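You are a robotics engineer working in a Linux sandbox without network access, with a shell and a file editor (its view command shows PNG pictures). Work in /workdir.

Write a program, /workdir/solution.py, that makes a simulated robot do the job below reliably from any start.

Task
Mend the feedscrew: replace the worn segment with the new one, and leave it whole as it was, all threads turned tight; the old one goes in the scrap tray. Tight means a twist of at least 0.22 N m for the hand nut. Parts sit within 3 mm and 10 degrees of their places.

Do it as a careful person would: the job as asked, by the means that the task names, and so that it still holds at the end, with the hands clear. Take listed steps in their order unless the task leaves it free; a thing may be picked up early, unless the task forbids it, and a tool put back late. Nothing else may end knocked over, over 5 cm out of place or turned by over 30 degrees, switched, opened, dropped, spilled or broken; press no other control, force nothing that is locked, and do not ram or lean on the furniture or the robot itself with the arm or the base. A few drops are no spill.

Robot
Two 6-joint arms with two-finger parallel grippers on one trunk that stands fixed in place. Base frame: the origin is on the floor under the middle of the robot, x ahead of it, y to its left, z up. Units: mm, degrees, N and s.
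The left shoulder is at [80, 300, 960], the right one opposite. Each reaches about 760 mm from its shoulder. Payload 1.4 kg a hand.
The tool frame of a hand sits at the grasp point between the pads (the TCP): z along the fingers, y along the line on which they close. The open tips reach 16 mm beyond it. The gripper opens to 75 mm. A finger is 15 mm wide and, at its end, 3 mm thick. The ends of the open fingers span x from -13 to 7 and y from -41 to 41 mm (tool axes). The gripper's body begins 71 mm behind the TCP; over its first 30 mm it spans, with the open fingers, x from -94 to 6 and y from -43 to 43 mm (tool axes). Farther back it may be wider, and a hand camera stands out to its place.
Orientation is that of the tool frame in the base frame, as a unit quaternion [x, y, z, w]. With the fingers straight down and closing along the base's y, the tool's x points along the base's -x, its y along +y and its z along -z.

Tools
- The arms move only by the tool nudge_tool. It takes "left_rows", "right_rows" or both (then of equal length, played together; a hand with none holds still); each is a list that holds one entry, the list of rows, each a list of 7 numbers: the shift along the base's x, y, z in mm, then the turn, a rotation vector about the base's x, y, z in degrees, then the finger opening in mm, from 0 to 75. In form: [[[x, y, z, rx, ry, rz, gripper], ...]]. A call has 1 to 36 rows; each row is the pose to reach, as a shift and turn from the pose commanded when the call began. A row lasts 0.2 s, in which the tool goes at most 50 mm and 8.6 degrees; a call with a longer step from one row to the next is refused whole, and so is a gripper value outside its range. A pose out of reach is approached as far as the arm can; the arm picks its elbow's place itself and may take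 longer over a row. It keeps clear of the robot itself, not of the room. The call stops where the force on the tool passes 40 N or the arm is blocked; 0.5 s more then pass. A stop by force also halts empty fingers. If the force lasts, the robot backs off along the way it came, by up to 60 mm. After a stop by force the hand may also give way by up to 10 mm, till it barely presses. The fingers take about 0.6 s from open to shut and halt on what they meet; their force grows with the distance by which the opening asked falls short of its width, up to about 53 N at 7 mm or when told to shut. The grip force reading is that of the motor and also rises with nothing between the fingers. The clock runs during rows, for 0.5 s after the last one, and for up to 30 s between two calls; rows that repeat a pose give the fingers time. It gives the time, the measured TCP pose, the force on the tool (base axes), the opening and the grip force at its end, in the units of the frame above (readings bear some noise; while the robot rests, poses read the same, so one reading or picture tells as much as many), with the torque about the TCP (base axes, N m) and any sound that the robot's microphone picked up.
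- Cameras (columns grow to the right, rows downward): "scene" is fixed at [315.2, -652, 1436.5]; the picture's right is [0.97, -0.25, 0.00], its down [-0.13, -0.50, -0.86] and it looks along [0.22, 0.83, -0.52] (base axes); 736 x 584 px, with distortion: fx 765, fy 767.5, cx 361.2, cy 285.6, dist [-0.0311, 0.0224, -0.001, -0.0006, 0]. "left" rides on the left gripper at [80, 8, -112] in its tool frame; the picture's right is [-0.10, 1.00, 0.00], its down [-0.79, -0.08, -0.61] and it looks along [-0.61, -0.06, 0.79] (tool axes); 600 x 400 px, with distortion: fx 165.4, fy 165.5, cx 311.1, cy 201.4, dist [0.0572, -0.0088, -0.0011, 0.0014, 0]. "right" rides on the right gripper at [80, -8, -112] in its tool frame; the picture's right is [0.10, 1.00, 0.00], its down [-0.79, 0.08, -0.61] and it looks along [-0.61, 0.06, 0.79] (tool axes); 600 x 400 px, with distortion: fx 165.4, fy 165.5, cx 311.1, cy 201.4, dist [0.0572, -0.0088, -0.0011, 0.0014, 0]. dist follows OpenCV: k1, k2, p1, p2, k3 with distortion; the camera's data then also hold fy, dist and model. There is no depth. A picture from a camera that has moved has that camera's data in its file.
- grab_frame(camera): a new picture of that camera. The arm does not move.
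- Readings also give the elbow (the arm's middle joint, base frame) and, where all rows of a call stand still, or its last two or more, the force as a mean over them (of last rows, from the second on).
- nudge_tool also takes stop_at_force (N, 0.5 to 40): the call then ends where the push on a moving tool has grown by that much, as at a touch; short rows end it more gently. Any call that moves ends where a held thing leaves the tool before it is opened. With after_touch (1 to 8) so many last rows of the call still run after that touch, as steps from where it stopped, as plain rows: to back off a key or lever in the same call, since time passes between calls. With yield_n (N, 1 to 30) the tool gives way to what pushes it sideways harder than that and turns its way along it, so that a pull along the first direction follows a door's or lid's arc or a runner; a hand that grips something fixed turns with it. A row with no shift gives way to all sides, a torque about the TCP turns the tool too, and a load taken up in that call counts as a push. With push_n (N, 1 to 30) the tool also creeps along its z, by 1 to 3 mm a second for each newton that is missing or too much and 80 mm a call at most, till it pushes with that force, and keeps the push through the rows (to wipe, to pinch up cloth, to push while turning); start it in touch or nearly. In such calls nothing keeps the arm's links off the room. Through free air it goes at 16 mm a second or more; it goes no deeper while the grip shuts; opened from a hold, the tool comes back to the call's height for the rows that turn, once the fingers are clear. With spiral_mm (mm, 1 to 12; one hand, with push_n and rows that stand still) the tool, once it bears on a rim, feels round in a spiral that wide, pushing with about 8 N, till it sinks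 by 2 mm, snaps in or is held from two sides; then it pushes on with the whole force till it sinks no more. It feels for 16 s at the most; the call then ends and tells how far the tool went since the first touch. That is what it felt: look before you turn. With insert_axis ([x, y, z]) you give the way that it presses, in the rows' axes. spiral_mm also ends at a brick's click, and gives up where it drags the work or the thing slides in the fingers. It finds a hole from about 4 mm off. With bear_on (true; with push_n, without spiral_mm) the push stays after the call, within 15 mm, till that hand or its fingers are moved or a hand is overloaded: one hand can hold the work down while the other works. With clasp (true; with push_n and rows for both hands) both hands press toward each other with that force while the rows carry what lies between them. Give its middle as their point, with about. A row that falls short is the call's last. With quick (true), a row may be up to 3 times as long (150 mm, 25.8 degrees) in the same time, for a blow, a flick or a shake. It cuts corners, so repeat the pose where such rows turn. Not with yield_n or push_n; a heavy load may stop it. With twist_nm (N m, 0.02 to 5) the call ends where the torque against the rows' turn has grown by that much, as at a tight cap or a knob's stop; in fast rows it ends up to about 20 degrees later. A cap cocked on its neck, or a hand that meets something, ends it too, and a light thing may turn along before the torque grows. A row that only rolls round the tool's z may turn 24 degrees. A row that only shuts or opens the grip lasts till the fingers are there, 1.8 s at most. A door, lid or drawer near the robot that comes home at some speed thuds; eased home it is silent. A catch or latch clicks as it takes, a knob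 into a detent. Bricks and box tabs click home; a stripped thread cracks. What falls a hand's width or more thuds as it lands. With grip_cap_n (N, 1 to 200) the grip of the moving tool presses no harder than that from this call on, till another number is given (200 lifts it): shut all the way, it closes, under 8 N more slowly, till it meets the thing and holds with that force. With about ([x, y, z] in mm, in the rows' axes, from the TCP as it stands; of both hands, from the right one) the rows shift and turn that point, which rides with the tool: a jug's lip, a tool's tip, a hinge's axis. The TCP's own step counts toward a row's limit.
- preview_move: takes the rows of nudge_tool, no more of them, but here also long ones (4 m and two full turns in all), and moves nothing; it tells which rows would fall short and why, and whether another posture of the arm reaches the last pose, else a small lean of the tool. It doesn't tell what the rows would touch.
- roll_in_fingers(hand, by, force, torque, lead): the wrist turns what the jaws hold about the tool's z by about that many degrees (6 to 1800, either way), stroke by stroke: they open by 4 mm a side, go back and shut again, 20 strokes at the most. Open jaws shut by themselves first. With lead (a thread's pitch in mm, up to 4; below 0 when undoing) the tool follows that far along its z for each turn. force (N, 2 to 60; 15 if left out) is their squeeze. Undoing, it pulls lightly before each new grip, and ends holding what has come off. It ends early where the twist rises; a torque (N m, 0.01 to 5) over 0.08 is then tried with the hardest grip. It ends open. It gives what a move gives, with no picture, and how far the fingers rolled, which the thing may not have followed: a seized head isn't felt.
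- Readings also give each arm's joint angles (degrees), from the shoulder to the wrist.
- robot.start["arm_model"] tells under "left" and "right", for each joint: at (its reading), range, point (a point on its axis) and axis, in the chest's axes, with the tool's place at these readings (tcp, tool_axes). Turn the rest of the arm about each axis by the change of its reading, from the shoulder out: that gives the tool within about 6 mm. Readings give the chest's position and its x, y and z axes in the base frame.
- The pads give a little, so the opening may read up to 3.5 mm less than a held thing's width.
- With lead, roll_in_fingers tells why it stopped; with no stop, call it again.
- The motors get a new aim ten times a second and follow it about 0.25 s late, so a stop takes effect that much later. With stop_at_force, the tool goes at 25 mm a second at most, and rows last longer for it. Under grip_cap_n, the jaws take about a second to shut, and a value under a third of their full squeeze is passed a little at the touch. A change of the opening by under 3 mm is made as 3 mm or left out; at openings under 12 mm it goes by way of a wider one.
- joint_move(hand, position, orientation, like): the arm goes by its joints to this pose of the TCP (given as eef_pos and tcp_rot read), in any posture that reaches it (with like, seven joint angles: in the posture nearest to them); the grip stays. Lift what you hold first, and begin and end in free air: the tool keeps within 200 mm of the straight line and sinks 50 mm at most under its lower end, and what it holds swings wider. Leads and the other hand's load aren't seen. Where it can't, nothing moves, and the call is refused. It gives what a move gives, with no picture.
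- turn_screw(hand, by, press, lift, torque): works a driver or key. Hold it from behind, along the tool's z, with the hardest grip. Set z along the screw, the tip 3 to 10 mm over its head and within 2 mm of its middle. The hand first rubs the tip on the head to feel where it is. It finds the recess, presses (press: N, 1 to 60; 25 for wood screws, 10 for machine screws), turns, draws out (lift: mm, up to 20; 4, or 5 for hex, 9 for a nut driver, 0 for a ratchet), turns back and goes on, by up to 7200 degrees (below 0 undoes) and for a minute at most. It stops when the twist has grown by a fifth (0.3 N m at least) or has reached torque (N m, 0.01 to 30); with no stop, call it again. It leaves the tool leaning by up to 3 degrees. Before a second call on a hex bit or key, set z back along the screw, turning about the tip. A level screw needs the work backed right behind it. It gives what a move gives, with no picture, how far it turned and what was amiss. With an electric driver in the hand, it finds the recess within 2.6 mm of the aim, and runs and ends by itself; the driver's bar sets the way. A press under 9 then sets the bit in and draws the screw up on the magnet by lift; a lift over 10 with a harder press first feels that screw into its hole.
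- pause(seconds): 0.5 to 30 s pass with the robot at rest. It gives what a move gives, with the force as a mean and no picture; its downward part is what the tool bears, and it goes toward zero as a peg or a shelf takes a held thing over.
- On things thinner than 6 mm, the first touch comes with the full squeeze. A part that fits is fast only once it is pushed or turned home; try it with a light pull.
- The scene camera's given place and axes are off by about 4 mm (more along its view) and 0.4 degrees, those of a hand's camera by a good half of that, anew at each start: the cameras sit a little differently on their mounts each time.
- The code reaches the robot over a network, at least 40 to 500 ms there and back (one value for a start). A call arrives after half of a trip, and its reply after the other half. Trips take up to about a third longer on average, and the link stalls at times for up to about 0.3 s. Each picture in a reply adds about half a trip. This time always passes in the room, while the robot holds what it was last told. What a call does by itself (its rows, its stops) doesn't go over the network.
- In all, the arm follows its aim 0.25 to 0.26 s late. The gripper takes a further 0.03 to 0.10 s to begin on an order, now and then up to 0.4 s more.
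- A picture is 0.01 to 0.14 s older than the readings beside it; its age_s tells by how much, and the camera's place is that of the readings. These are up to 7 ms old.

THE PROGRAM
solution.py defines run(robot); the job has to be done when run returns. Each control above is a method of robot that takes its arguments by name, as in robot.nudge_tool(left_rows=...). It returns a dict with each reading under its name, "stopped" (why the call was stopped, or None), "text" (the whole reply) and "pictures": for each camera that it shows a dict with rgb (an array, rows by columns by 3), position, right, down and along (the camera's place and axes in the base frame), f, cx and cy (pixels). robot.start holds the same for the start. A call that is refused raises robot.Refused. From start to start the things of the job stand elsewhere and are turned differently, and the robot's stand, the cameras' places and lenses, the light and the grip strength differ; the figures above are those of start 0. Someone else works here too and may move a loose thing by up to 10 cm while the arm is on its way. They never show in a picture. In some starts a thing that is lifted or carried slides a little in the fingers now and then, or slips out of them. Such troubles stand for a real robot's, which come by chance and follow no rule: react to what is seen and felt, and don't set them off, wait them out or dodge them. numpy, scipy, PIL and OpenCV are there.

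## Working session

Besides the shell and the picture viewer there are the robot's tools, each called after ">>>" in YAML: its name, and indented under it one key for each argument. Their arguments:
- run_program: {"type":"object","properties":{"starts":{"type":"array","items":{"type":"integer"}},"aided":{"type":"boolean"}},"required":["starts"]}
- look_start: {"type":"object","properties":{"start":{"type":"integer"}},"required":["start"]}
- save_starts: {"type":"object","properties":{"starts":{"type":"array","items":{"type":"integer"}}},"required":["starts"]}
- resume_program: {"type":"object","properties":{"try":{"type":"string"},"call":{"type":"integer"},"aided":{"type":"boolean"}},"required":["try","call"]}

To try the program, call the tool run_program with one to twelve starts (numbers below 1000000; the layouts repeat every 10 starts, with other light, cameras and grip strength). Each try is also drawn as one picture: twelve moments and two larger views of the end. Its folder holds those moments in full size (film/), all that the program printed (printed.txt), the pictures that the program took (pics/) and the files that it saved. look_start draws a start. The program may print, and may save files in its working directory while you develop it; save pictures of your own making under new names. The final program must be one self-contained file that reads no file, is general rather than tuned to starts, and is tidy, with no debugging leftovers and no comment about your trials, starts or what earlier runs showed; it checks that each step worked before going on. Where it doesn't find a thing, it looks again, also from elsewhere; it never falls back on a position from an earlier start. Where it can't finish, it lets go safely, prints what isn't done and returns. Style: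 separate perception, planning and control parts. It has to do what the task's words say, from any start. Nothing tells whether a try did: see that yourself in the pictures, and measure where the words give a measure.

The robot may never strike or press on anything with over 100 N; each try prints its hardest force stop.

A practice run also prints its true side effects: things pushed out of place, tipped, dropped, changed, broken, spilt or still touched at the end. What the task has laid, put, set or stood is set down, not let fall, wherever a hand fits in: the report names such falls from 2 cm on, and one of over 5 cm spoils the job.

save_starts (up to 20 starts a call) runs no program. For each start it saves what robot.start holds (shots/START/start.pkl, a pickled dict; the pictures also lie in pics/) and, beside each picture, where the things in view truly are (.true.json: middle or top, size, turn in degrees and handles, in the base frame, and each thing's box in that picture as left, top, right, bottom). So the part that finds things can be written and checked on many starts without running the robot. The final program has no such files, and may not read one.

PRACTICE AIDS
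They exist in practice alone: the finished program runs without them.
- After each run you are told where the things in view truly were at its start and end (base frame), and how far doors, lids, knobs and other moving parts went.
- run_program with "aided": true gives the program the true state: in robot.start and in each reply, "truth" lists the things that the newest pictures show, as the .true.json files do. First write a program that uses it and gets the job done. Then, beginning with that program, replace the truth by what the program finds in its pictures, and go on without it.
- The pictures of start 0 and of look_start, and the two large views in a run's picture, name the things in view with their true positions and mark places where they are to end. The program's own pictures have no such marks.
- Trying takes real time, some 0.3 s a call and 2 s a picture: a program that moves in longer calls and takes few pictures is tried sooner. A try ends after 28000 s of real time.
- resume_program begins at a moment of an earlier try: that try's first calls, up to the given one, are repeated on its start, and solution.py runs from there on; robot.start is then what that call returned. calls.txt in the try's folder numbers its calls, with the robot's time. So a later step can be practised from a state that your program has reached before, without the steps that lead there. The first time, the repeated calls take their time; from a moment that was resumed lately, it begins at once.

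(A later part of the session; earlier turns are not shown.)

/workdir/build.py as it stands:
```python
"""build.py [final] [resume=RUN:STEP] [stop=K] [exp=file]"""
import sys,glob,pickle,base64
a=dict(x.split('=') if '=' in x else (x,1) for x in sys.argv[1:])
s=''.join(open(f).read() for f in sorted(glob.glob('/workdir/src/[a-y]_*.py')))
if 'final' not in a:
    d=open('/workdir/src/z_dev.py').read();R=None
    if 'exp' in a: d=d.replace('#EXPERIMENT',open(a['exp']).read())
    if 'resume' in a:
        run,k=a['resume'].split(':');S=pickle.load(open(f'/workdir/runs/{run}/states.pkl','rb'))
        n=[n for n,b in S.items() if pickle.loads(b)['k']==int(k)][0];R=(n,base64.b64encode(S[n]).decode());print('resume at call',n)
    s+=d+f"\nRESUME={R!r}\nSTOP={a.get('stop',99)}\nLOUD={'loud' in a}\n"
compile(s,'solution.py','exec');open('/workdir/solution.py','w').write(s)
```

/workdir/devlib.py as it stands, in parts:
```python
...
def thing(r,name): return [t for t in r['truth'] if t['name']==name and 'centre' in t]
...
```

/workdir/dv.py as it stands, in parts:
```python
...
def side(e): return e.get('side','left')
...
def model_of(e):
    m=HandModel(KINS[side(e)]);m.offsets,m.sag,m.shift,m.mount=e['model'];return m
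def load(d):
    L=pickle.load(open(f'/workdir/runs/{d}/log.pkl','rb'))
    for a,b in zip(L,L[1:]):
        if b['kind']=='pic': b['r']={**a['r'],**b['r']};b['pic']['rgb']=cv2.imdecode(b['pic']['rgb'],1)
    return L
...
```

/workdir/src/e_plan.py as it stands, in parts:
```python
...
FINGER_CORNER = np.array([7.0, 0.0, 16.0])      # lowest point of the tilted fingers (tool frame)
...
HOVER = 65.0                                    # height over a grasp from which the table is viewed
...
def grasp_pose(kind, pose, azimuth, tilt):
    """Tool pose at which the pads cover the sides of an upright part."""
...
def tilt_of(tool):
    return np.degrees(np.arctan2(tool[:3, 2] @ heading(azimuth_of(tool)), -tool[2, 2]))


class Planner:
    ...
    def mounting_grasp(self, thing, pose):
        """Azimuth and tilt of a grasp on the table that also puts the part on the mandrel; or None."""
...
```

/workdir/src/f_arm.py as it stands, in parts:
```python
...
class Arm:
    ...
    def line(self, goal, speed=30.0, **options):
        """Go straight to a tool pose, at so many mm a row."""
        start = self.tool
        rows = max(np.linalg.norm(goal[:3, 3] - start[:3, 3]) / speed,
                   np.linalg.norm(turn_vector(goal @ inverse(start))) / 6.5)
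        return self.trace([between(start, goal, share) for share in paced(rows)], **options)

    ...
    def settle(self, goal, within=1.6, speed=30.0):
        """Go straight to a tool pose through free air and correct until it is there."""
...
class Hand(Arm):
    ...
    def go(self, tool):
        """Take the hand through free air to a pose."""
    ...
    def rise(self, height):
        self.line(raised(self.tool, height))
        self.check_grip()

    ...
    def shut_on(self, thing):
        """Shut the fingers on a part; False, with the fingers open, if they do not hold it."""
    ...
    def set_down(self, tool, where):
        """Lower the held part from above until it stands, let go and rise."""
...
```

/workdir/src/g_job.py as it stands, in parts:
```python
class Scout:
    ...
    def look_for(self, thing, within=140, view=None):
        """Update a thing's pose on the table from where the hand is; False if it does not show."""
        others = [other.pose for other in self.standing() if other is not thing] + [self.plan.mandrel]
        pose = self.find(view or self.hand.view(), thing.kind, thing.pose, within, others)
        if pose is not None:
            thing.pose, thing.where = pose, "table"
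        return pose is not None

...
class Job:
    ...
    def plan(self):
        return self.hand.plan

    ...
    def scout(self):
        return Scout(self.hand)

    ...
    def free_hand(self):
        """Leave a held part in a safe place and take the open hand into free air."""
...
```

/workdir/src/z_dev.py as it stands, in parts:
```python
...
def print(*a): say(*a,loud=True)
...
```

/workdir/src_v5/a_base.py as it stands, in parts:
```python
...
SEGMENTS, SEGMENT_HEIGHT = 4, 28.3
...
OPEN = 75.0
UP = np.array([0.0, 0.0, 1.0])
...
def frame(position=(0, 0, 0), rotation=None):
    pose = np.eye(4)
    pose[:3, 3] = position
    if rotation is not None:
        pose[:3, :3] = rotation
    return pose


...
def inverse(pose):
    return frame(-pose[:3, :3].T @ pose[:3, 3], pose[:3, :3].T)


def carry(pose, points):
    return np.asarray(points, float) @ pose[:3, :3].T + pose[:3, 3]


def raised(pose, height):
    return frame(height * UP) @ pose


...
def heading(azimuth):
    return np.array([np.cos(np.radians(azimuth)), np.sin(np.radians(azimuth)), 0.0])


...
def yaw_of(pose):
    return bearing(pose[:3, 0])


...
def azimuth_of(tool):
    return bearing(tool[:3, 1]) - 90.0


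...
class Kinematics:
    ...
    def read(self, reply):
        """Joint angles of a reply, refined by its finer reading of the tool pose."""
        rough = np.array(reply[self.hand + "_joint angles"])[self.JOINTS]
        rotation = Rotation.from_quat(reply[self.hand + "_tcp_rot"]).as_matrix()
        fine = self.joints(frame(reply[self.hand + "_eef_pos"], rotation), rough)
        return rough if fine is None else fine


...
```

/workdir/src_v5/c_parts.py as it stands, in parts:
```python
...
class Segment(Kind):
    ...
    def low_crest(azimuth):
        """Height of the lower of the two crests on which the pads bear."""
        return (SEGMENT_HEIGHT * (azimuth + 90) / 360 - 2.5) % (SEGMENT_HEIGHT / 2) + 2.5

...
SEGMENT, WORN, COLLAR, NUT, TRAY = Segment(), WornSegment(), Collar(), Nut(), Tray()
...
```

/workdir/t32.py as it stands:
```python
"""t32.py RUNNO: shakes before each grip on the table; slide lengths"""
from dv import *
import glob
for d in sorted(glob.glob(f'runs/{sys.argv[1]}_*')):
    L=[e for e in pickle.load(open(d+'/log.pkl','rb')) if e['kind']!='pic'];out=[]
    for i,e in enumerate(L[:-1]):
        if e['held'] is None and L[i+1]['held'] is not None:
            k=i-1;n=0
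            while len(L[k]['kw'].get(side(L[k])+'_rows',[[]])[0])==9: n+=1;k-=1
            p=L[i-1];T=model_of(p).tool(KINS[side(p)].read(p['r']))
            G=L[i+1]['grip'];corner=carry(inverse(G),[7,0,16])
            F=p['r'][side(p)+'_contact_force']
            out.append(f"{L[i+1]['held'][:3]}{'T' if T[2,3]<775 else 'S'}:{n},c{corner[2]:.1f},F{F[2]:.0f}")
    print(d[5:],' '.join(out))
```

>>> run_program:
  starts: [60,61,62,63,64,65,66,67,68,69]
  aided: true

```text
start 60: the program ran to its end; ended at 1017 s after 428 calls; force stops 0; side effects: none; picture: runs/041_start60/film.png
truly, at the start (base frame, mm): mandrel middle [530.0, 226.0, 826.0], turned -134.0 degrees; segment middle [530.0, 226.0, 782.0], turned -134.0 degrees; segment middle [516.0, 381.0, 754.0], turned -58.0 degrees; segment middle [530.0, 226.0, 839.0], turned -134.0 degrees; segment middle [530.0, 226.0, 867.0], turned -134.0 degrees; end collar middle [530.0, 226.0, 889.0], turned -134.0 degrees; hand nut middle [530.0, 226.0, 909.0], turned -134.0 degrees; worn segment middle [530.0, 226.0, 810.0], turned -134.0 degrees; scrap tray top [606.0, -64.0, 744.0], turned -53.0 degrees; lab beaker middle [550.0, -460.0, 917.0], turned -90.0 degrees; green plug middle [707.0, 435.0, 747.0], turned -180.0 degrees; yellow plug middle [749.0, 427.0, 747.0], turned 0.0 degrees; top left counter drawer middle [622.0, -520.0, 744.0], slid to 0.0 (shut 0.0, open 445.0); scrap tray middle [606.0, -64.0, 754.0], turned -53.0 degrees; lab bottle middle [720.0, -350.0, 938.0], turned -90.0 degrees; cap middle [720.0, -350.0, 999.0], turned -90.0 degrees
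truly, at the end (base frame, mm): mandrel middle [530.0, 226.0, 826.0], turned -134.0 degrees; segment middle [530.0, 226.0, 782.0], turned -134.0 degrees; segment middle [530.0, 225.0, 810.0], turned -135.0 degrees; segment middle [530.0, 225.0, 839.0], turned -136.0 degrees; segment middle [530.0, 225.0, 867.0], turned -134.0 degrees; end collar middle [531.0, 225.0, 889.0], turned -135.0 degrees; hand nut middle [530.0, 226.0, 909.0], turned 64.0 degrees; worn segment middle [606.0, -68.0, 758.0], turned -158.0 degrees; scrap tray top [605.0, -65.0, 744.0], turned -53.0 degrees; lab beaker middle [550.0, -460.0, 917.0], turned -90.0 degrees; cap middle [720.0, -350.0, 999.0], turned -90.0 degrees; lab bottle middle [720.0, -350.0, 938.0], turned -90.0 degrees
truly, parts that move: top left counter drawer slides from 0 (shut) to 445 (open) mm: 0 at the start, 0 to 0 on the way, 0 at the end
204@460 Trouble: the new segment has slid in the fingers.
419@1004  pull up True (2.8, 0.44) 157.3
428@1017 DONE

start 61: the program ran to its end; ended at 1056 s after 460 calls; force stops 0; side effects: none; picture: runs/041_start61/film.png
truly, at the start (base frame, mm): mandrel middle [517.0, 212.0, 826.0], turned -93.0 degrees; segment middle [517.0, 212.0, 782.0], turned -93.0 degrees; segment middle [536.0, 382.0, 754.0], turned -64.0 degrees; segment middle [517.0, 212.0, 839.0], turned -93.0 degrees; segment middle [517.0, 212.0, 867.0], turned -93.0 degrees; end collar middle [517.0, 212.0, 889.0], turned -93.0 degrees; hand nut middle [517.0, 212.0, 909.0], turned -93.0 degrees; worn segment middle [517.0, 212.0, 810.0], turned -93.0 degrees; lab beaker middle [550.0, -460.0, 917.0], turned -90.0 degrees; green plug middle [707.0, 435.0, 747.0], turned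 -180.0 degrees; scrap tray middle [621.0, 6.0, 754.0], turned -83.0 degrees; top left counter drawer middle [622.0, -520.0, 744.0], slid to 0.0 (shut 0.0, open 445.0); yellow plug middle [749.0, 427.0, 747.0], turned 0.0 degrees; lab bottle middle [720.0, -350.0, 938.0], turned -90.0 degrees; cap middle [720.0, -350.0, 999.0], turned -90.0 degrees
truly, at the end (base frame, mm): mandrel middle [517.0, 212.0, 826.0], turned -93.0 degrees; segment middle [518.0, 212.0, 782.0], turned -93.0 degrees; segment middle [518.0, 212.0, 810.0], turned -93.0 degrees; segment middle [518.0, 212.0, 839.0], turned -93.0 degrees; segment middle [518.0, 212.0, 867.0], turned -92.0 degrees; end collar middle [518.0, 212.0, 889.0], turned -93.0 degrees; hand nut middle [517.0, 212.0, 909.0], turned 117.0 degrees; worn segment middle [621.0, 2.0, 758.0], turned -130.0 degrees; scrap tray top [621.0, 6.0, 744.0], turned -83.0 degrees; lab beaker middle [550.0, -460.0, 917.0], turned -90.0 degrees; cap middle [720.0, -350.0, 999.0], turned -90.0 degrees; lab bottle middle [720.0, -350.0, 938.0], turned -90.0 degrees
truly, parts that move: top left counter drawer slides from 0 (shut) to 445 (open) mm: 0 at the start, 0 to 0 on the way, 0 at the end
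238@517 Trouble: the segment 3 has slid in the fingers.
451@1044  pull up True (2.8, 0.46) 157.3
460@1056 DONE

start 62: the program ran to its end; ended at 1036 s after 412 calls; force stops 0; side effects: none; picture: runs/041_start62/film.png
truly, at the start (base frame, mm): mandrel middle [426.0, 221.0, 826.0], turned -58.0 degrees; segment middle [426.0, 221.0, 782.0], turned -58.0 degrees; segment middle [331.0, 330.0, 754.0], turned 175.0 degrees; segment middle [426.0, 221.0, 839.0], turned -58.0 degrees; segment middle [426.0, 221.0, 867.0], turned -58.0 degrees; end collar middle [426.0, 221.0, 889.0], turned -58.0 degrees; hand nut middle [426.0, 221.0, 909.0], turned -58.0 degrees; worn segment middle [426.0, 221.0, 810.0], turned -58.0 degrees; scrap tray top [508.0, -3.0, 744.0], turned -62.0 degrees; lab beaker middle [450.0, -460.0, 917.0], turned -90.0 degrees; cap middle [620.0, -350.0, 999.0], turned -90.0 degrees; top left counter drawer middle [522.0, -520.0, 744.0], slid to 0.0 (shut 0.0, open 445.0); lab bottle middle [620.0, -350.0, 938.0], turned -90.0 degrees; green plug middle [607.0, 435.0, 747.0], turned -180.0 degrees
truly, at the end (base frame, mm): mandrel middle [426.0, 221.0, 826.0], turned -58.0 degrees; segment middle [426.0, 221.0, 782.0], turned -58.0 degrees; segment middle [426.0, 221.0, 810.0], turned 122.0 degrees; segment middle [426.0, 221.0, 839.0], turned -60.0 degrees; segment middle [426.0, 221.0, 867.0], turned -57.0 degrees; end collar middle [426.0, 220.0, 889.0], turned -58.0 degrees; hand nut middle [426.0, 221.0, 909.0], turned -96.0 degrees; worn segment middle [510.0, -5.0, 758.0], turned -61.0 degrees; scrap tray top [508.0, -3.0, 744.0], turned -62.0 degrees; lab beaker middle [450.0, -460.0, 917.0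], turned -90.0 degrees; cap middle [620.0, -350.0, 999.0], turned -90.0 degrees; top left counter drawer middle [522.0, -520.0, 744.0], slid to 0.0 (shut 0.0, open 445.0); lab bottle middle [620.0, -350.0, 938.0], turned -90.0 degrees; green plug middle [607.0, 435.0, 747.0], turned -180.0 degrees
truly, parts that move: top left counter drawer slides from 0 (shut) to 445 (open) mm: 0 at the start, 0 to 0 on the way, 0 at the end
403@1020  pull up True (2.9, 0.58) 157.3
412@1036 DONE

start 63: the program ran to its end; ended at 1039 s after 417 calls; force stops 0; side effects: none; picture: runs/041_start63/film.png
truly, at the start (base frame, mm): mandrel middle [482.0, 56.0, 826.0], turned -77.0 degrees; segment middle [482.0, 56.0, 782.0], turned -77.0 degrees; segment middle [330.0, 147.0, 754.0], turned -33.0 degrees; segment middle [482.0, 56.0, 839.0], turned -77.0 degrees; segment middle [482.0, 56.0, 867.0], turned -77.0 degrees; end collar middle [482.0, 56.0, 889.0], turned -77.0 degrees; hand nut middle [482.0, 56.0, 909.0], turned -77.0 degrees; worn segment middle [482.0, 56.0, 810.0], turned -77.0 degrees; scrap tray top [538.0, -131.0, 744.0], turned -61.0 degrees; scrap tray middle [538.0, -131.0, 754.0], turned -61.0 degrees; green plug middle [607.0, 385.0, 747.0], turned -180.0 degrees; lab bottle middle [620.0, -400.0, 938.0], turned -90.0 degrees; lab beaker middle [450.0, -510.0, 917.0], turned -90.0 degrees; yellow plug middle [649.0, 377.0, 747.0], turned 0.0 degrees; cap middle [620.0, -400.0, 999.0], turned -90.0 degrees; top left counter drawer middle [522.0, -570.0, 744.0], slid to 0.0 (shut 0.0, open 445.0)
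truly, at the end (base frame, mm): mandrel middle [482.0, 56.0, 826.0], turned -77.0 degrees; segment middle [482.0, 55.0, 782.0], turned -77.0 degrees; segment middle [482.0, 55.0, 810.0], turned -84.0 degrees; segment middle [482.0, 56.0, 839.0], turned -80.0 degrees; segment middle [482.0, 56.0, 867.0], turned -81.0 degrees; end collar middle [481.0, 55.0, 889.0], turned -76.0 degrees; hand nut middle [482.0, 56.0, 909.0], turned 116.0 degrees; worn segment middle [540.0, -135.0, 758.0], turned -64.0 degrees; scrap tray top [538.0, -131.0, 744.0], turned -61.0 degrees; lab beaker middle [450.0, -510.0, 917.0], turned -90.0 degrees; cap middle [620.0, -400.0, 999.0], turned -90.0 degrees; lab bottle middle [620.0, -400.0, 938.0], turned -90.0 degrees; scrap tray middle [538.0, -131.0, 754.0], turned -61.0 degrees; green plug middle [607.0, 385.0, 747.0], turned -180.0 degrees; yellow plug middle [649.0, 377.0, 747.0], turned 0.0 degrees
truly, parts that move: top left counter drawer slides from 0 (shut) to 445 (open) mm: 0 at the start, 0 to 0 on the way, 0 at the end
254@594  shut segment 4 False w 75.0 az -0 u 16.0
408@1021  pull up True (2.8, 0.45) 157.3
417@1039 DONE

start 64: the program ran to its end; ended at 1060 s after 416 calls; force stops 0; side effects: none; picture: runs/041_start64/film.png
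truly, at the start (base frame, mm): mandrel middle [517.0, 151.0, 826.0], turned -110.0 degrees; segment middle [517.0, 151.0, 782.0], turned -110.0 degrees; segment middle [347.0, 271.0, 754.0], turned -40.0 degrees; segment middle [517.0, 151.0, 839.0], turned -110.0 degrees; segment middle [517.0, 151.0, 867.0], turned -110.0 degrees; end collar middle [517.0, 151.0, 889.0], turned -110.0 degrees; hand nut middle [517.0, 151.0, 909.0], turned -110.0 degrees; worn segment middle [517.0, 151.0, 810.0], turned -110.0 degrees; scrap tray top [567.0, -25.0, 744.0], turned -86.0 degrees; green plug middle [607.0, 385.0, 747.0], turned -180.0 degrees; lab bottle middle [620.0, -400.0, 938.0], turned -90.0 degrees; lab beaker middle [450.0, -510.0, 917.0], turned -90.0 degrees; yellow plug middle [649.0, 377.0, 747.0], turned 0.0 degrees; scrap tray middle [567.0, -25.0, 754.0], turned -86.0 degrees; cap middle [620.0, -400.0, 999.0], turned -90.0 degrees; top left counter drawer middle [522.0, -570.0, 744.0], slid to 0.0 (shut 0.0, open 445.0)
truly, at the end (base frame, mm): mandrel middle [517.0, 151.0, 826.0], turned -110.0 degrees; segment middle [517.0, 151.0, 782.0], turned -110.0 degrees; segment middle [517.0, 151.0, 810.0], turned -108.0 degrees; segment middle [517.0, 151.0, 839.0], turned -112.0 degrees; segment middle [517.0, 151.0, 867.0], turned -111.0 degrees; end collar middle [517.0, 151.0, 889.0], turned -110.0 degrees; hand nut middle [517.0, 151.0, 909.0], turned -146.0 degrees; worn segment middle [567.0, -28.0, 758.0], turned -139.0 degrees; scrap tray top [566.0, -25.0, 744.0], turned -86.0 degrees; lab beaker middle [450.0, -510.0, 917.0], turned -90.0 degrees; cap middle [620.0, -400.0, 999.0], turned -90.0 degrees; lab bottle middle [620.0, -400.0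, 938.0], turned -90.0 degrees; green plug middle [607.0, 385.0, 747.0], turned -180.0 degrees; yellow plug middle [649.0, 377.0, 747.0], turned 0.0 degrees
truly, parts that move: top left counter drawer slides from 0 (shut) to 445 (open) mm: 0 at the start, 0 to 0 on the way, 0 at the end
407@1043  pull up True (2.8, 0.49) 157.3
416@1060 DONE

start 65: the program ran to its end; ended at 1206 s after 540 calls; force stops 0; side effects: none; picture: runs/041_start65/film.png
truly, at the start (base frame, mm): mandrel middle [493.0, 38.0, 826.0], turned -124.0 degrees; segment middle [493.0, 38.0, 782.0], turned -124.0 degrees; segment middle [376.0, 230.0, 754.0], turned -62.0 degrees; segment middle [493.0, 38.0, 839.0], turned -124.0 degrees; segment middle [493.0, 38.0, 867.0], turned -124.0 degrees; end collar middle [493.0, 38.0, 889.0], turned -124.0 degrees; hand nut middle [493.0, 38.0, 909.0], turned -124.0 degrees; worn segment middle [493.0, 38.0, 810.0], turned -124.0 degrees; scrap tray top [556.0, -192.0, 744.0], turned -59.0 degrees; green plug middle [657.0, 335.0, 747.0], turned -180.0 degrees; scrap tray middle [556.0, -192.0, 754.0], turned -59.0 degrees; lab beaker middle [500.0, -560.0, 917.0], turned -90.0 degrees; yellow plug middle [699.0, 327.0, 747.0], turned 0.0 degrees; lab bottle middle [670.0, -450.0, 938.0], turned -90.0 degrees; cap middle [670.0, -450.0, 999.0], turned -90.0 degrees; top left counter drawer middle [572.0, -620.0, 744.0], slid to 0.0 (shut 0.0, open 445.0)
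truly, at the end (base frame, mm): mandrel middle [493.0, 39.0, 826.0], turned -124.0 degrees; segment middle [493.0, 39.0, 782.0], turned -124.0 degrees; segment middle [493.0, 38.0, 810.0], turned -124.0 degrees; segment middle [493.0, 38.0, 839.0], turned -121.0 degrees; segment middle [493.0, 39.0, 867.0], turned -124.0 degrees; end collar middle [493.0, 38.0, 889.0], turned -125.0 degrees; hand nut middle [493.0, 39.0, 909.0], turned -176.0 degrees; worn segment middle [555.0, -196.0, 758.0], turned -178.0 degrees; scrap tray top [556.0, -192.0, 744.0], turned -59.0 degrees; lab beaker middle [500.0, -560.0, 917.0], turned -90.0 degrees; scrap tray middle [556.0, -192.0, 754.0], turned -59.0 degrees; cap middle [670.0, -450.0, 999.0], turned -90.0 degrees; lab bottle middle [670.0, -450.0, 938.0], turned -90.0 degrees; green plug middle [657.0, 335.0, 747.0], turned -180.0 degrees
truly, parts that move: top left counter drawer slides from 0 (shut) to 445 (open) mm: 0 at the start, 0 to 0 on the way, 0 at the end
246@550 Trouble: the segment 3 has slid in the fingers.
261@574 Trouble: the segment 3 has slid in the fingers.
278@603 Trouble: the segment 3 has slid in the fingers.
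295@633 Trouble: the segment 3 has slid in the fingers.
488@1127  pull up True (2.9, 0.5) 157.3
512@1163 calib right [4.  1.  0.9 1.7 1.1 1.6 0.5 2.1 2.3] err [-2.5  0.9  0. ] yaw 0 tilt 0 [ 0.  -0.6  0.2 -0.1 -0.4 -3.3]
520@1178  shut worn segment False w 74.9 az -0 u 15.3
540@1206 DONE

start 66: the program ran to its end; ended at 991 s after 412 calls; force stops 0; side effects: none; picture: runs/041_start66/film.png
truly, at the start (base frame, mm): mandrel middle [498.0, 225.0, 826.0], turned -102.0 degrees; segment middle [498.0, 225.0, 782.0], turned -102.0 degrees; segment middle [523.0, 367.0, 754.0], turned -76.0 degrees; segment middle [498.0, 225.0, 839.0], turned -102.0 degrees; segment middle [498.0, 225.0, 867.0], turned -102.0 degrees; end collar middle [498.0, 225.0, 889.0], turned -102.0 degrees; hand nut middle [498.0, 225.0, 909.0], turned -102.0 degrees; worn segment middle [498.0, 225.0, 810.0], turned -102.0 degrees; scrap tray top [508.0, 44.0, 744.0], turned -89.0 degrees; lab beaker middle [450.0, -460.0, 917.0], turned -90.0 degrees; cap middle [620.0, -350.0, 999.0], turned -90.0 degrees; lab bottle middle [620.0, -350.0, 938.0], turned -90.0 degrees; top left counter drawer middle [522.0, -520.0, 744.0], slid to 0.0 (shut 0.0, open 445.0); scrap tray middle [508.0, 44.0, 754.0], turned -89.0 degrees; green plug middle [607.0, 435.0, 747.0], turned -180.0 degrees
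truly, at the end (base frame, mm): mandrel middle [498.0, 226.0, 826.0], turned -102.0 degrees; segment middle [498.0, 226.0, 782.0], turned -102.0 degrees; segment middle [498.0, 226.0, 810.0], turned -103.0 degrees; segment middle [497.0, 226.0, 839.0], turned -104.0 degrees; segment middle [497.0, 226.0, 867.0], turned -103.0 degrees; end collar middle [497.0, 225.0, 889.0], turned -102.0 degrees; hand nut middle [498.0, 226.0, 909.0], turned 111.0 degrees; worn segment middle [512.0, 39.0, 758.0], turned -138.0 degrees; scrap tray top [508.0, 44.0, 744.0], turned -89.0 degrees; lab beaker middle [450.0, -460.0, 917.0], turned -90.0 degrees; cap middle [620.0, -350.0, 999.0], turned -90.0 degrees; lab bottle middle [620.0, -350.0, 938.0], turned -90.0 degrees; top left counter drawer middle [522.0, -520.0, 744.0], slid to 0.0 (shut 0.0, open 445.0); scrap tray middle [508.0, 44.0, 754.0], turned -89.0 degrees; green plug middle [607.0, 435.0, 747.0], turned -180.0 degrees
truly, parts that move: top left counter drawer slides from 0 (shut) to 445 (open) mm: 0 at the start, 0 to 0 on the way, 0 at the end
403@975  pull up True (2.9, 0.48) 157.3
412@990 DONE

start 67: the program ran to its end; ended at 1047 s after 427 calls; force stops 0; side effects: none; picture: runs/041_start67/film.png
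truly, at the start (base frame, mm): mandrel middle [514.0, 114.0, 826.0], turned -38.0 degrees; segment middle [514.0, 114.0, 782.0], turned -38.0 degrees; segment middle [340.0, 171.0, 754.0], turned -28.0 degrees; segment middle [514.0, 114.0, 839.0], turned -38.0 degrees; segment middle [514.0, 114.0, 867.0], turned -38.0 degrees; end collar middle [514.0, 114.0, 889.0], turned -38.0 degrees; hand nut middle [514.0, 114.0, 909.0], turned -38.0 degrees; worn segment middle [514.0, 114.0, 810.0], turned -38.0 degrees; scrap tray top [527.0, -98.0, 744.0], turned -125.0 degrees; lab beaker middle [450.0, -460.0, 917.0], turned -90.0 degrees; cap middle [620.0, -350.0, 999.0], turned -90.0 degrees; top left counter drawer middle [522.0, -520.0, 744.0], slid to 0.0 (shut 0.0, open 445.0); lab bottle middle [620.0, -350.0, 938.0], turned -90.0 degrees; green plug middle [607.0, 435.0, 747.0], turned -180.0 degrees
truly, at the end (base frame, mm): mandrel middle [514.0, 114.0, 826.0], turned -38.0 degrees; segment middle [514.0, 114.0, 782.0], turned -38.0 degrees; segment middle [514.0, 114.0, 810.0], turned -40.0 degrees; segment middle [514.0, 114.0, 839.0], turned -40.0 degrees; segment middle [514.0, 114.0, 867.0], turned -42.0 degrees; end collar middle [514.0, 113.0, 889.0], turned -38.0 degrees; hand nut middle [514.0, 114.0, 909.0], turned 47.0 degrees; worn segment middle [528.0, -101.0, 758.0], turned -51.0 degrees; scrap tray top [527.0, -98.0, 744.0], turned -125.0 degrees; lab beaker middle [450.0, -460.0, 917.0], turned -90.0 degrees; cap middle [620.0, -350.0, 999.0], turned -90.0 degrees; top left counter drawer middle [522.0, -520.0, 744.0], slid to 0.0 (shut 0.0, open 445.0); lab bottle middle [620.0, -350.0, 938.0], turned -90.0 degrees; green plug middle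 [607.0, 435.0, 747.0], turned -180.0 degrees
truly, parts that move: top left counter drawer slides from 0 (shut) to 445 (open) mm: 0 at the start, 0 to 0 on the way, 0 at the end
418@1030  pull up True (3.0, 0.59) 157.3
427@1046 DONE

start 68: the program ran to its end; ended at 1138 s after 447 calls; force stops 0; side effects: none; picture: runs/041_start68/film.png
truly, at the start (base frame, mm): mandrel middle [495.0, 71.0, 826.0], turned -120.0 degrees; segment middle [495.0, 71.0, 782.0], turned -120.0 degrees; segment middle [435.0, 284.0, 754.0], turned -43.0 degrees; segment middle [495.0, 71.0, 839.0], turned -120.0 degrees; segment middle [495.0, 71.0, 867.0], turned -120.0 degrees; end collar middle [495.0, 71.0, 889.0], turned -120.0 degrees; hand nut middle [495.0, 71.0, 909.0], turned -120.0 degrees; worn segment middle [495.0, 71.0, 810.0], turned -120.0 degrees; scrap tray top [590.0, -153.0, 744.0], turned -67.0 degrees; green plug middle [657.0, 335.0, 747.0], turned -180.0 degrees; lab beaker middle [500.0, -560.0, 917.0], turned -90.0 degrees; yellow plug middle [699.0, 327.0, 747.0], turned 0.0 degrees; scrap tray middle [590.0, -153.0, 754.0], turned -67.0 degrees; lab bottle middle [670.0, -450.0, 938.0], turned -90.0 degrees; leak tester middle [469.0, 708.0, 768.0], turned -90.0 degrees; top left counter drawer middle [572.0, -620.0, 744.0], slid to 0.0 (shut 0.0, open 445.0)
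truly, at the end (base frame, mm): mandrel middle [495.0, 71.0, 826.0], turned -120.0 degrees; segment middle [495.0, 71.0, 782.0], turned -117.0 degrees; segment middle [495.0, 71.0, 810.0], turned -120.0 degrees; segment middle [495.0, 71.0, 839.0], turned -121.0 degrees; segment middle [495.0, 71.0, 867.0], turned -121.0 degrees; end collar middle [496.0, 71.0, 889.0], turned -120.0 degrees; hand nut middle [495.0, 71.0, 909.0], turned 75.0 degrees; worn segment middle [590.0, -156.0, 758.0], turned -175.0 degrees; scrap tray top [590.0, -153.0, 744.0], turned -67.0 degrees; lab beaker middle [500.0, -560.0, 917.0], turned -90.0 degrees; lab bottle middle [670.0, -450.0, 938.0], turned -90.0 degrees; scrap tray middle [590.0, -153.0, 754.0], turned -67.0 degrees
truly, parts that move: top left counter drawer slides from 0 (shut) to 445 (open) mm: 0 at the start, 0 to 0 on the way, 0 at the end
405@1062  pull up True (3.0, 0.57) 157.3
429@1102 calib right [3.6 1.2 1.8 2.6 1.6 1.4 0.9 1.8 1.3] err [0.7 0.2 0. ] yaw -0 tilt 0 [ 0.  -0.1 -0.6  0.3  1.6 -0.2]
447@1138 DONE

start 69: the program ran to its end; ended at 1042 s after 424 calls; force stops 0; side effects: none; picture: runs/041_start69/film.png
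truly, at the start (base frame, mm): mandrel middle [486.0, 59.0, 826.0], turned -53.0 degrees; segment middle [486.0, 59.0, 782.0], turned -53.0 degrees; segment middle [384.0, 207.0, 754.0], turned -74.0 degrees; segment middle [486.0, 59.0, 839.0], turned -53.0 degrees; segment middle [486.0, 59.0, 867.0], turned -53.0 degrees; end collar middle [486.0, 59.0, 889.0], turned -53.0 degrees; hand nut middle [486.0, 59.0, 909.0], turned -53.0 degrees; worn segment middle [486.0, 59.0, 810.0], turned -53.0 degrees; scrap tray top [464.0, -129.0, 744.0], turned -127.0 degrees; scrap tray middle [464.0, -129.0, 754.0], turned -127.0 degrees; green plug middle [607.0, 335.0, 747.0], turned -180.0 degrees; yellow plug middle [649.0, 327.0, 747.0], turned 0.0 degrees; lab bottle middle [620.0, -450.0, 938.0], turned -90.0 degrees; lab beaker middle [450.0, -560.0, 917.0], turned -90.0 degrees; cap middle [620.0, -450.0, 999.0], turned -90.0 degrees; leak tester middle [419.0, 708.0, 768.0], turned -90.0 degrees
truly, at the end (base frame, mm): mandrel middle [486.0, 59.0, 826.0], turned -53.0 degrees; segment middle [486.0, 59.0, 782.0], turned -53.0 degrees; segment middle [485.0, 59.0, 810.0], turned -54.0 degrees; segment middle [485.0, 59.0, 839.0], turned -56.0 degrees; segment middle [485.0, 60.0, 867.0], turned -56.0 degrees; end collar middle [485.0, 59.0, 889.0], turned -52.0 degrees; hand nut middle [486.0, 59.0, 909.0], turned 145.0 degrees; worn segment middle [467.0, -133.0, 758.0], turned -71.0 degrees; scrap tray top [464.0, -129.0, 744.0], turned -127.0 degrees; lab beaker middle [450.0, -560.0, 917.0], turned -90.0 degrees; cap middle [620.0, -450.0, 999.0], turned -90.0 degrees; lab bottle middle [620.0, -450.0, 938.0], turned -90.0 degrees; scrap tray middle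 [464.0, -129.0, 754.0], turned -127.0 degrees; green plug middle [607.0, 335.0, 747.0], turned -180.0 degrees; yellow plug middle [649.0, 327.0, 747.0], turned 0.0 degrees
415@1025  pull up True (3.3, 0.56) 157.3
424@1042 DONE
```

```bash
cd /workdir; python t32.py 041 | cut -c1-260; for s in 60 61 63 65; do echo == $s; grep -B4 -A1 "Trouble\|False w" runs/041_start$s/trace.txt | grep -v "mandrel err\|^--" | cut -c1-110; done
```

```text
041_start60 hanS:0,c5.4,F-1 endS:1,c3.3,F-1 segS:0,c2.6,F-0 segS:0,c2.7,F-0 worS:0,c2.5,F1 newT:1,c2.4,F-2 newT:1,c2.1,F0 segT:1,c2.9,F0 segT:1,c3.1,F0 endT:0,c3.6,F2 hanT:0,c4.3,F1
041_start61 hanS:0,c4.0,F-1 endS:0,c4.1,F-0 segS:3,c-0.5,F-2 segS:0,c0.2,F0 worS:0,c1.8,F1 newT:2,c2.1,F-1 segT:3,c1.2,F-0 segT:4,c2.9,F0 segT:1,c2.8,F-0 endT:1,c3.0,F-1 hanT:0,c3.4,F2
041_start62 hanS:0,c4.6,F-0 endS:1,c3.8,F-1 segS:1,c6.5,F-1 segS:0,c5.9,F-0 worS:0,c6.2,F1 newT:0,c2.8,F2 segT:0,c6.1,F2 segT:1,c2.4,F-0 endT:1,c3.0,F-0 hanT:0,c5.5,F2
041_start63 hanS:0,c4.0,F-0 endS:0,c4.4,F-1 segS:0,c6.8,F1 segS:0,c6.6,F1 worS:0,c7.1,F1 newT:0,c5.2,F3 segT:0,c5.6,F2 segT:0,c5.8,F2 endT:0,c4.7,F3 hanT:0,c4.4,F2
041_start64 hanS:1,c4.1,F-0 endS:0,c4.5,F-0 segS:2,c1.2,F0 segS:0,c0.5,F0 worS:1,c0.9,F-0 newT:0,c2.4,F2 segT:0,c2.0,F2 segT:0,c2.4,F1 endT:0,c5.7,F3 hanT:0,c3.8,F2
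041_start65 hanS:0,c4.7,F-1 endS:4,c2.6,F-0 segS:0,c1.8,F-0 segS:0,c0.5,F0 worS:0,c1.7,F2 newT:4,c3.4,F1 segT:0,c2.9,F2 segT:0,c2.2,F3 segT:2,c2.5,F-0 segT:2,c2.7,F1 segT:3,c3.3,F1 segT:0,c3.2,F3 endT:1,c3.3,F-0 hanT:1,c4.6,F-1 worT:0,c6.2,F2
041_start66 hanS:0,c4.4,F-2 endS:1,c3.9,F-1 segS:0,c1.5,F0 segS:0,c0.7,F-0 worS:0,c1.7,F2 newT:0,c3.8,F2 segT:1,c3.0,F0 segT:0,c3.4,F4 endT:1,c3.8,F-1 hanT:0,c3.8,F2
041_start67 hanS:0,c3.9,F-1 endS:0,c4.2,F-0 segS:0,c6.9,F-1 segS:3,c6.4,F0 worS:2,c5.5,F-0 newT:1,c6.7,F-4 segT:2,c5.0,F0 segT:0,c4.9,F3 endT:2,c5.2,F1 hanT:2,c4.6,F-1
041_start68 hanS:0,c4.8,F-2 endS:1,c3.1,F-0 segS:0,c1.4,F-0 segS:0,c1.6,F0 worS:2,c0.6,F-0 newT:0,c2.1,F2 segT:1,c2.5,F1 segT:0,c1.6,F3 endT:1,c4.1,F-1 hanT:1,c5.4,F0 worT:1,c4.5,F-0
041_start69 hanS:0,c5.6,F-1 endS:1,c3.3,F0 segS:0,c7.5,F-1 segS:1,c6.8,F-0 worS:2,c4.6,F-0 newT:3,c5.9,F1 segT:1,c6.4,F-0 segT:2,c6.0,F0 endT:2,c3.3,F0 hanT:0,c4.6,F0
== 60
195@441 == 7 put on the new segment
197@447  look new segment True [514.4 382.2] err [-1.6  1.2  1.3] yaw 0 tilt 0
201@454  shut new segment True w 52.5 az 35 u 8.1
204@460 Trouble: the new segment has slid in the fingers.
209@470  let go table [565.9  75.7 759. ]
== 61
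227@493 == 8 put on the segment 3
229@498  look segment 3 True [619.3 330.6] err [-0.7  1.6  0.3] yaw -1 tilt 0
235@510  shut segment 3 True w 45.2 az -0 u 8.1
238@517 Trouble: the segment 3 has slid in the fingers.
243@527  let go table [612.4 358.2 758.5]
== 63
248@581  on shaft segment 3 0.0
248@581 == 9 put on the segment 4
250@585  look segment 4 True [479.9 323.3] err [-4.1  2.3 -0.5] yaw 3 tilt 0
254@594  shut segment 4 False w 75.0 az -0 u 16.0
257@597  look segment 4 True [450.6 390.3] err [-2.4  0.3  1.4] yaw 0 tilt 0
== 65
238@534 == 8 put on the segment 3
240@539  look segment 3 True [601.8 273.3] err [-0.2  2.3 -0.9] yaw -0 tilt 0
243@544  shut segment 3 True w 50.9 az -0 u 8.1
246@550 Trouble: the segment 3 has slid in the fingers.
251@559  let go table [596.  270.2 759.4]
255@563  look segment 3 True [599.7 272.7] err [-0.3  0.7 -0.4] yaw -1 tilt 0
258@568  shut segment 3 True w 50.6 az -0 u 8.0
261@574 Trouble: the segment 3 has slid in the fingers.
266@583  let go table [598.6 271.8 761.1]
270@587  look segment 3 True [599.3 267.9] err [ 0.3 -0.1  0.1] yaw 0 tilt 0
275@597  shut segment 3 True w 50.2 az 1 u 7.9
278@603 Trouble: the segment 3 has slid in the fingers.
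283@612  let go table [597.4 271.8 759.9]
287@616  look segment 3 True [600.3 271.7] err [ 0.3 -0.3 -0.2] yaw 1 tilt 0
292@627  shut segment 3 True w 50.6 az 5 u 8.0
295@633 Trouble: the segment 3 has slid in the fingers.
300@642  let go table [596.1 269.8 759.3]
493@1134  on shaft hand nut -8.0
493@1134 == 13 put the worn segment in the scrap tray
512@1163 calib right [4.  1.  0.9 1.7 1.1 1.6 0.5 2.1 2.3] err [-2.5  0.9  0. ] yaw 0 tilt 0 [ 0.  -0.6  0.2 -
514@1167  look worn segment True [378.1 -91.6] err [-0.9  3.4 -0.2] yaw -1 tilt 0
520@1178  shut worn segment False w 74.9 az -0 u 15.3
523@1181  look worn segment True [441.  -69.2] err [-1.   2.8 -0.4] yaw 15 tilt 0
```

```bash
cd /workdir; cat > t34.py <<'E'
"""t34.py RUNS: quality of segment grips"""
from dv import *
R=[]
for run in sys.argv[1:]:
  for d in sorted(glob.glob(f'runs/{run}_start*')):
    L=[e for e in pickle.load(open(d+'/log.pkl','rb')) if e['kind']!='pic']
    for i,e in enumerate(L[:-3]):
        n=L[i+1]
        if e.get('held') is None and n.get('held') and 'seg' in n['held'] and side(e)=='left':
            G=n['grip'];T=inverse(G);az=azimuth_of(T);u=SEGMENT.low_crest(az);corner=carry(T,[7,0,16]);al=corner@heading(az)
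            tool=model_of(e).tool(KIN.read(e['r']))
            w=[x['r']['left_width'] for x in L[i:i+3]]
            t=min([t for t in L[i+2]['truth'] if 'centre' in t and 'seg' in t['name']],key=lambda t:np.linalg.norm(t['centre']-model_of(n).tool(KIN.read(L[i+2]['r']))[:3,3])) if L[i+2].get('truth') else dict(tilt=-1)
            left=(SEGMENT_HEIGHT*(az+270)/360-2.5)%SEGMENT_HEIGHT<SEGMENT_HEIGHT/2
            R.append((d[5:8]+d[14:],e['n'],'T' if tool[2,3]<775 else 'S',u,corner[2],al,w[0],w[2],t['tilt'],tilt_of(T),left))
pickle.dump(R,open('grips.pkl','wb'))
for r in R:
    if min(r[6:8])<51.6: print(*[f'{x:.1f}' if isinstance(x,float) else x for x in r])
for k in 'TS':
  for lo,hi in((2,7.5),(7.5,8.2),(8.2,9),(9,12),(12,17)):
    S=[r for r in R if r[2]==k and lo<=r[3]<hi]
    print(k,lo,[(a,len(X),sum(min(r[6:8])<51.4 for r in X)) for a,b in((-9,4),(4,5),(5,6),(6,7),(7,20)) for X in[[r for r in S if a<=r[3]-r[4]<b]] if X])
E
python t34.py 028 030 039 040 041
```

```text
02834 293 T 8.4 1.5 -0.6 52.8 51.5 4 35.1 True
03044 255 T 8.3 0.8 -1.2 52.4 45.8 24 35.0 True
03045 290 T 8.2 1.2 -0.9 50.3 50.3 8 35.3 True
03045 308 T 8.3 1.9 1.2 51.4 51.4 4 35.5 True
03048 257 T 8.2 1.4 0.9 51.3 50.9 5 35.5 True
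04160 201 T 8.1 2.4 -0.5 52.5 45.4 28 48.1 True
04161 235 T 8.1 1.2 -0.6 45.2 45.2 26 35.2 True
04165 243 T 8.1 2.9 -0.6 50.9 50.9 6 35.0 True
04165 258 T 8.0 2.2 0.3 50.6 50.6 7 35.4 True
04165 275 T 7.9 2.5 0.1 50.2 50.2 8 35.0 True
04165 292 T 8.0 2.7 0.3 50.6 50.6 7 34.9 True
04165 333 T 8.1 3.2 0.5 51.2 51.2 5 35.4 True
T 2 [(-9, 5, 0), (4, 4, 0), (5, 6, 0), (6, 4, 0)]
T 7.5 [(-9, 1, 0), (4, 4, 1), (5, 9, 5), (6, 12, 2), (7, 7, 0)]
T 8.2 [(-9, 4, 0), (4, 2, 0), (5, 5, 0), (6, 8, 0), (7, 14, 2)]
T 9 [(6, 5, 0), (7, 5, 0)]
T 12 [(6, 1, 0), (7, 40, 0)]
S 2 []
S 7.5 [(6, 10, 0), (7, 10, 0)]
S 8.2 [(5, 1, 0), (6, 14, 0), (7, 30, 0)]
S 9 [(6, 1, 0), (7, 11, 0)]
S 12 [(7, 42, 0)]
```

```bash
cd /workdir; python - <<'E'
import pickle,numpy as np
R=pickle.load(open('grips.pkl','rb'))
for name,f in(('35',lambda t:t<38),('40',lambda t:38<=t<44),('48',lambda t:t>=44)):
    S=[r for r in R if r[2]=='T' and r[3]<9 and f(r[9])]
    print(name,len(S),sorted(round(min(r[6:8]),1) for r in S))
print([ (r[0],round(r[3],1),round(r[4],1),r[6]) for r in R if r[2]=='T' and r[3]<7.5])
E
cat > x2.py <<'E'
def experiment(job):
    hand=job.hand;thing=job.above[-1];out=[]
    a0,_=job.plan.mounting_grasp(thing,thing.pose);rel=a0-yaw_of(thing.pose)
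    for tilt,back,da,dz in [(35,0,0,0),(48,0,0,0),(35,4,0,0),(35,0,0,-2.5),(41,0,0,0),(35,0,14,0),(35,0,0,0),(48,0,0,0),(35,4,0,0),(35,0,0,-2.5),(41,0,0,0),(35,0,14,0),(48,0,-14,0),(35,0,-14,0),(35,0,28,0)]:
        try:
            az=yaw_of(thing.pose)+rel+da;hand.opening=OPEN
            hand.go(raised(grasp_pose(SEGMENT,thing.pose,az,tilt),HOVER));job.scout.look_for(thing)
            tool=frame(dz*UP-back*heading(az))@grasp_pose(SEGMENT,thing.pose,az,tilt)
            hand.line(raised(tool,22));hand.settle(tool,speed=12);hand.shut_on(thing);w=hand.width
            c=carry(inverse(hand.grip),FINGER_CORNER);a=azimuth_of(inverse(hand.grip))
            hand.rise(30);w2=hand.width
            out.append(f"t{tilt} b{back} u{SEGMENT.low_crest(a):.1f} c{c[2]:.1f} al{c@heading(a):.1f} w{w} {w2}")
            hand.set_down(tool,'table')
        except Trouble as t: out.append(str(t));job.free_hand()
    builtins.print('\n'.join(out));return True
E
python build.py resume=041_start65:8 exp=x2.py
```

```text
35 53 [45.2, 45.8, 50.2, 50.3, 50.6, 50.6, 50.9, 50.9, 51.2, 51.4, 51.5, 51.8, 51.8, 51.8, 52.0, 52.0, 52.1, 52.1, 52.1, 52.1, 52.1, 52.1, 52.2, 52.2, 52.2, 52.2, 52.2, 52.3, 52.3, 52.3, 52.4, 52.4, 52.4, 52.4, 52.4, 52.4, 52.5, 52.5, 52.5, 52.5, 52.5, 52.5, 52.5, 52.6, 52.6, 52.6, 52.6, 52.6, 52.6, 52.6, 52.6, 52.6, 52.6]
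40 0 []
48 32 [45.4, 51.7, 51.7, 52.0, 52.1, 52.1, 52.1, 52.2, 52.4, 52.4, 52.4, 52.4, 52.4, 52.5, 52.5, 52.5, 52.5, 52.6, 52.6, 52.6, 52.6, 52.6, 52.6, 52.6, 52.7, 52.7, 52.7, 52.8, 52.8, 52.9, 52.9, 52.9]
[('02831', np.float64(7.4), np.float64(0.9), 52.7), ('02834', np.float64(6.7), np.float64(1.5), 52.5), ('03041', np.float64(7.4), np.float64(1.2), 51.8), ('03042', np.float64(4.9), np.float64(0.6), 52.9), ('03044', np.float64(6.6), np.float64(0.5), 52.4), ('03045', np.float64(7.1), np.float64(1.7), 52.5), ('03048', np.float64(6.7), np.float64(1.6), 52.4), ('03048', np.float64(6.9), np.float64(1.4), 52.1), ('03951', np.float64(7.4), np.float64(1.1), 52.9), ('03952', np.float64(4.9), np.float64(1.5), 52.9), ('03954', np.float64(6.7), np.float64(3.1), 52.6), ('03955', np.float64(7.0), np.float64(1.5), 52.6), ('03958', np.float64(6.7), np.float64(2.5), 52.8), ('04054', np.float64(6.7), np.float64(4.0), 52.8), ('04161', np.float64(7.4), np.float64(2.1), 52.4), ('04162', np.float64(4.8), np.float64(2.8), 52.8), ('04164', np.float64(6.7), np.float64(2.4), 52.1), ('04165', np.float64(7.0), np.float64(3.4), 52.6), ('04168', np.float64(6.7), np.float64(2.1), 52.6)]
resume at call 238
```

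>>> resume_program:
  try: "041_start65"
  call: 238
  aided: true

```text
start 65: the program ran to its end; ended at 808 s after 174 calls; force stops 0; side effects: none; picture: runs/042_start65/film.png
truly, at the start (base frame, mm): mandrel middle [493.0, 38.0, 826.0], turned -124.0 degrees; segment middle [493.0, 38.0, 782.0], turned -124.0 degrees; segment middle [376.0, 230.0, 754.0], turned -62.0 degrees; segment middle [493.0, 38.0, 839.0], turned -124.0 degrees; segment middle [493.0, 38.0, 867.0], turned -124.0 degrees; end collar middle [493.0, 38.0, 889.0], turned -124.0 degrees; hand nut middle [493.0, 38.0, 909.0], turned -124.0 degrees; worn segment middle [493.0, 38.0, 810.0], turned -124.0 degrees; scrap tray top [556.0, -192.0, 744.0], turned -59.0 degrees; green plug middle [657.0, 335.0, 747.0], turned -180.0 degrees; scrap tray middle [556.0, -192.0, 754.0], turned -59.0 degrees; lab beaker middle [500.0, -560.0, 917.0], turned -90.0 degrees; yellow plug middle [699.0, 327.0, 747.0], turned 0.0 degrees; lab bottle middle [670.0, -450.0, 938.0], turned -90.0 degrees; cap middle [670.0, -450.0, 999.0], turned -90.0 degrees; top left counter drawer middle [572.0, -620.0, 744.0], slid to 0.0 (shut 0.0, open 445.0)
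truly, at the end (base frame, mm): mandrel middle [493.0, 38.0, 826.0], turned -124.0 degrees; segment middle [493.0, 39.0, 782.0], turned -124.0 degrees; segment middle [493.0, 38.0, 810.0], turned -124.0 degrees; segment middle [612.0, 272.0, 754.0], turned -97.0 degrees; segment middle [486.0, 322.0, 754.0], turned -100.0 degrees; end collar middle [584.0, 159.0, 748.0], turned -109.0 degrees; hand nut middle [494.0, 207.0, 752.0], turned -119.0 degrees; worn segment middle [379.0, -95.0, 754.0], turned -160.0 degrees; scrap tray top [556.0, -192.0, 744.0], turned -59.0 degrees; green plug middle [657.0, 335.0, 747.0], turned -180.0 degrees; yellow plug middle [699.0, 327.0, 747.0], turned 0.0 degrees; leaflet middle [805.0, 58.0, 873.0], turned -89.0 degrees; lab beaker middle [500.0, -560.0, 917.0], turned -90.0 degrees; cap middle [670.0, -450.0, 999.0], turned -90.0 degrees; scrap tray middle [556.0, -192.0, 754.0], turned -59.0 degrees; lab bottle middle [670.0, -450.0, 938.0], turned -90.0 degrees
truly, parts that move: top left counter drawer slides from 0 (shut) to 445 (open) mm: 0 at the start, 0 to 0 on the way, 0 at the end
t35 b0 u8.1 c3.9 al-0.1 w52.0 52.0
t48 b0 u8.0 c3.4 al0.3 w52.5 52.5
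t35 b4 u8.1 c3.3 al-4.0 w52.5 52.3
t35 b0 u8.3 c2.5 al2.9 w51.7 51.7
t41 b0 u7.8 c3.9 al-0.3 w52.3 52.3
t35 b0 u9.3 c3.9 al0.5 w52.5 52.5
t35 b0 u8.1 c2.0 al-0.8 w50.2 50.2
t48 b0 u7.8 c4.3 al1.1 w52.3 52.3
t35 b4 u8.1 c3.3 al-3.9 w52.2 52.2
t35 b0 u8.1 c3.1 al3.6 w52.2 52.2
t41 b0 u8.0 c3.2 al-0.4 w52.5 52.5
t35 b0 u9.2 c3.0 al-0.7 w52.5 52.5
t48 b0 u7.0 c2.8 al0.1 w53.0 53.0
t35 b0 u7.0 c3.0 al0.5 w46.2 46.2
t35 b0 u10.6 c4.8 al0.2 w52.5 52.5
```

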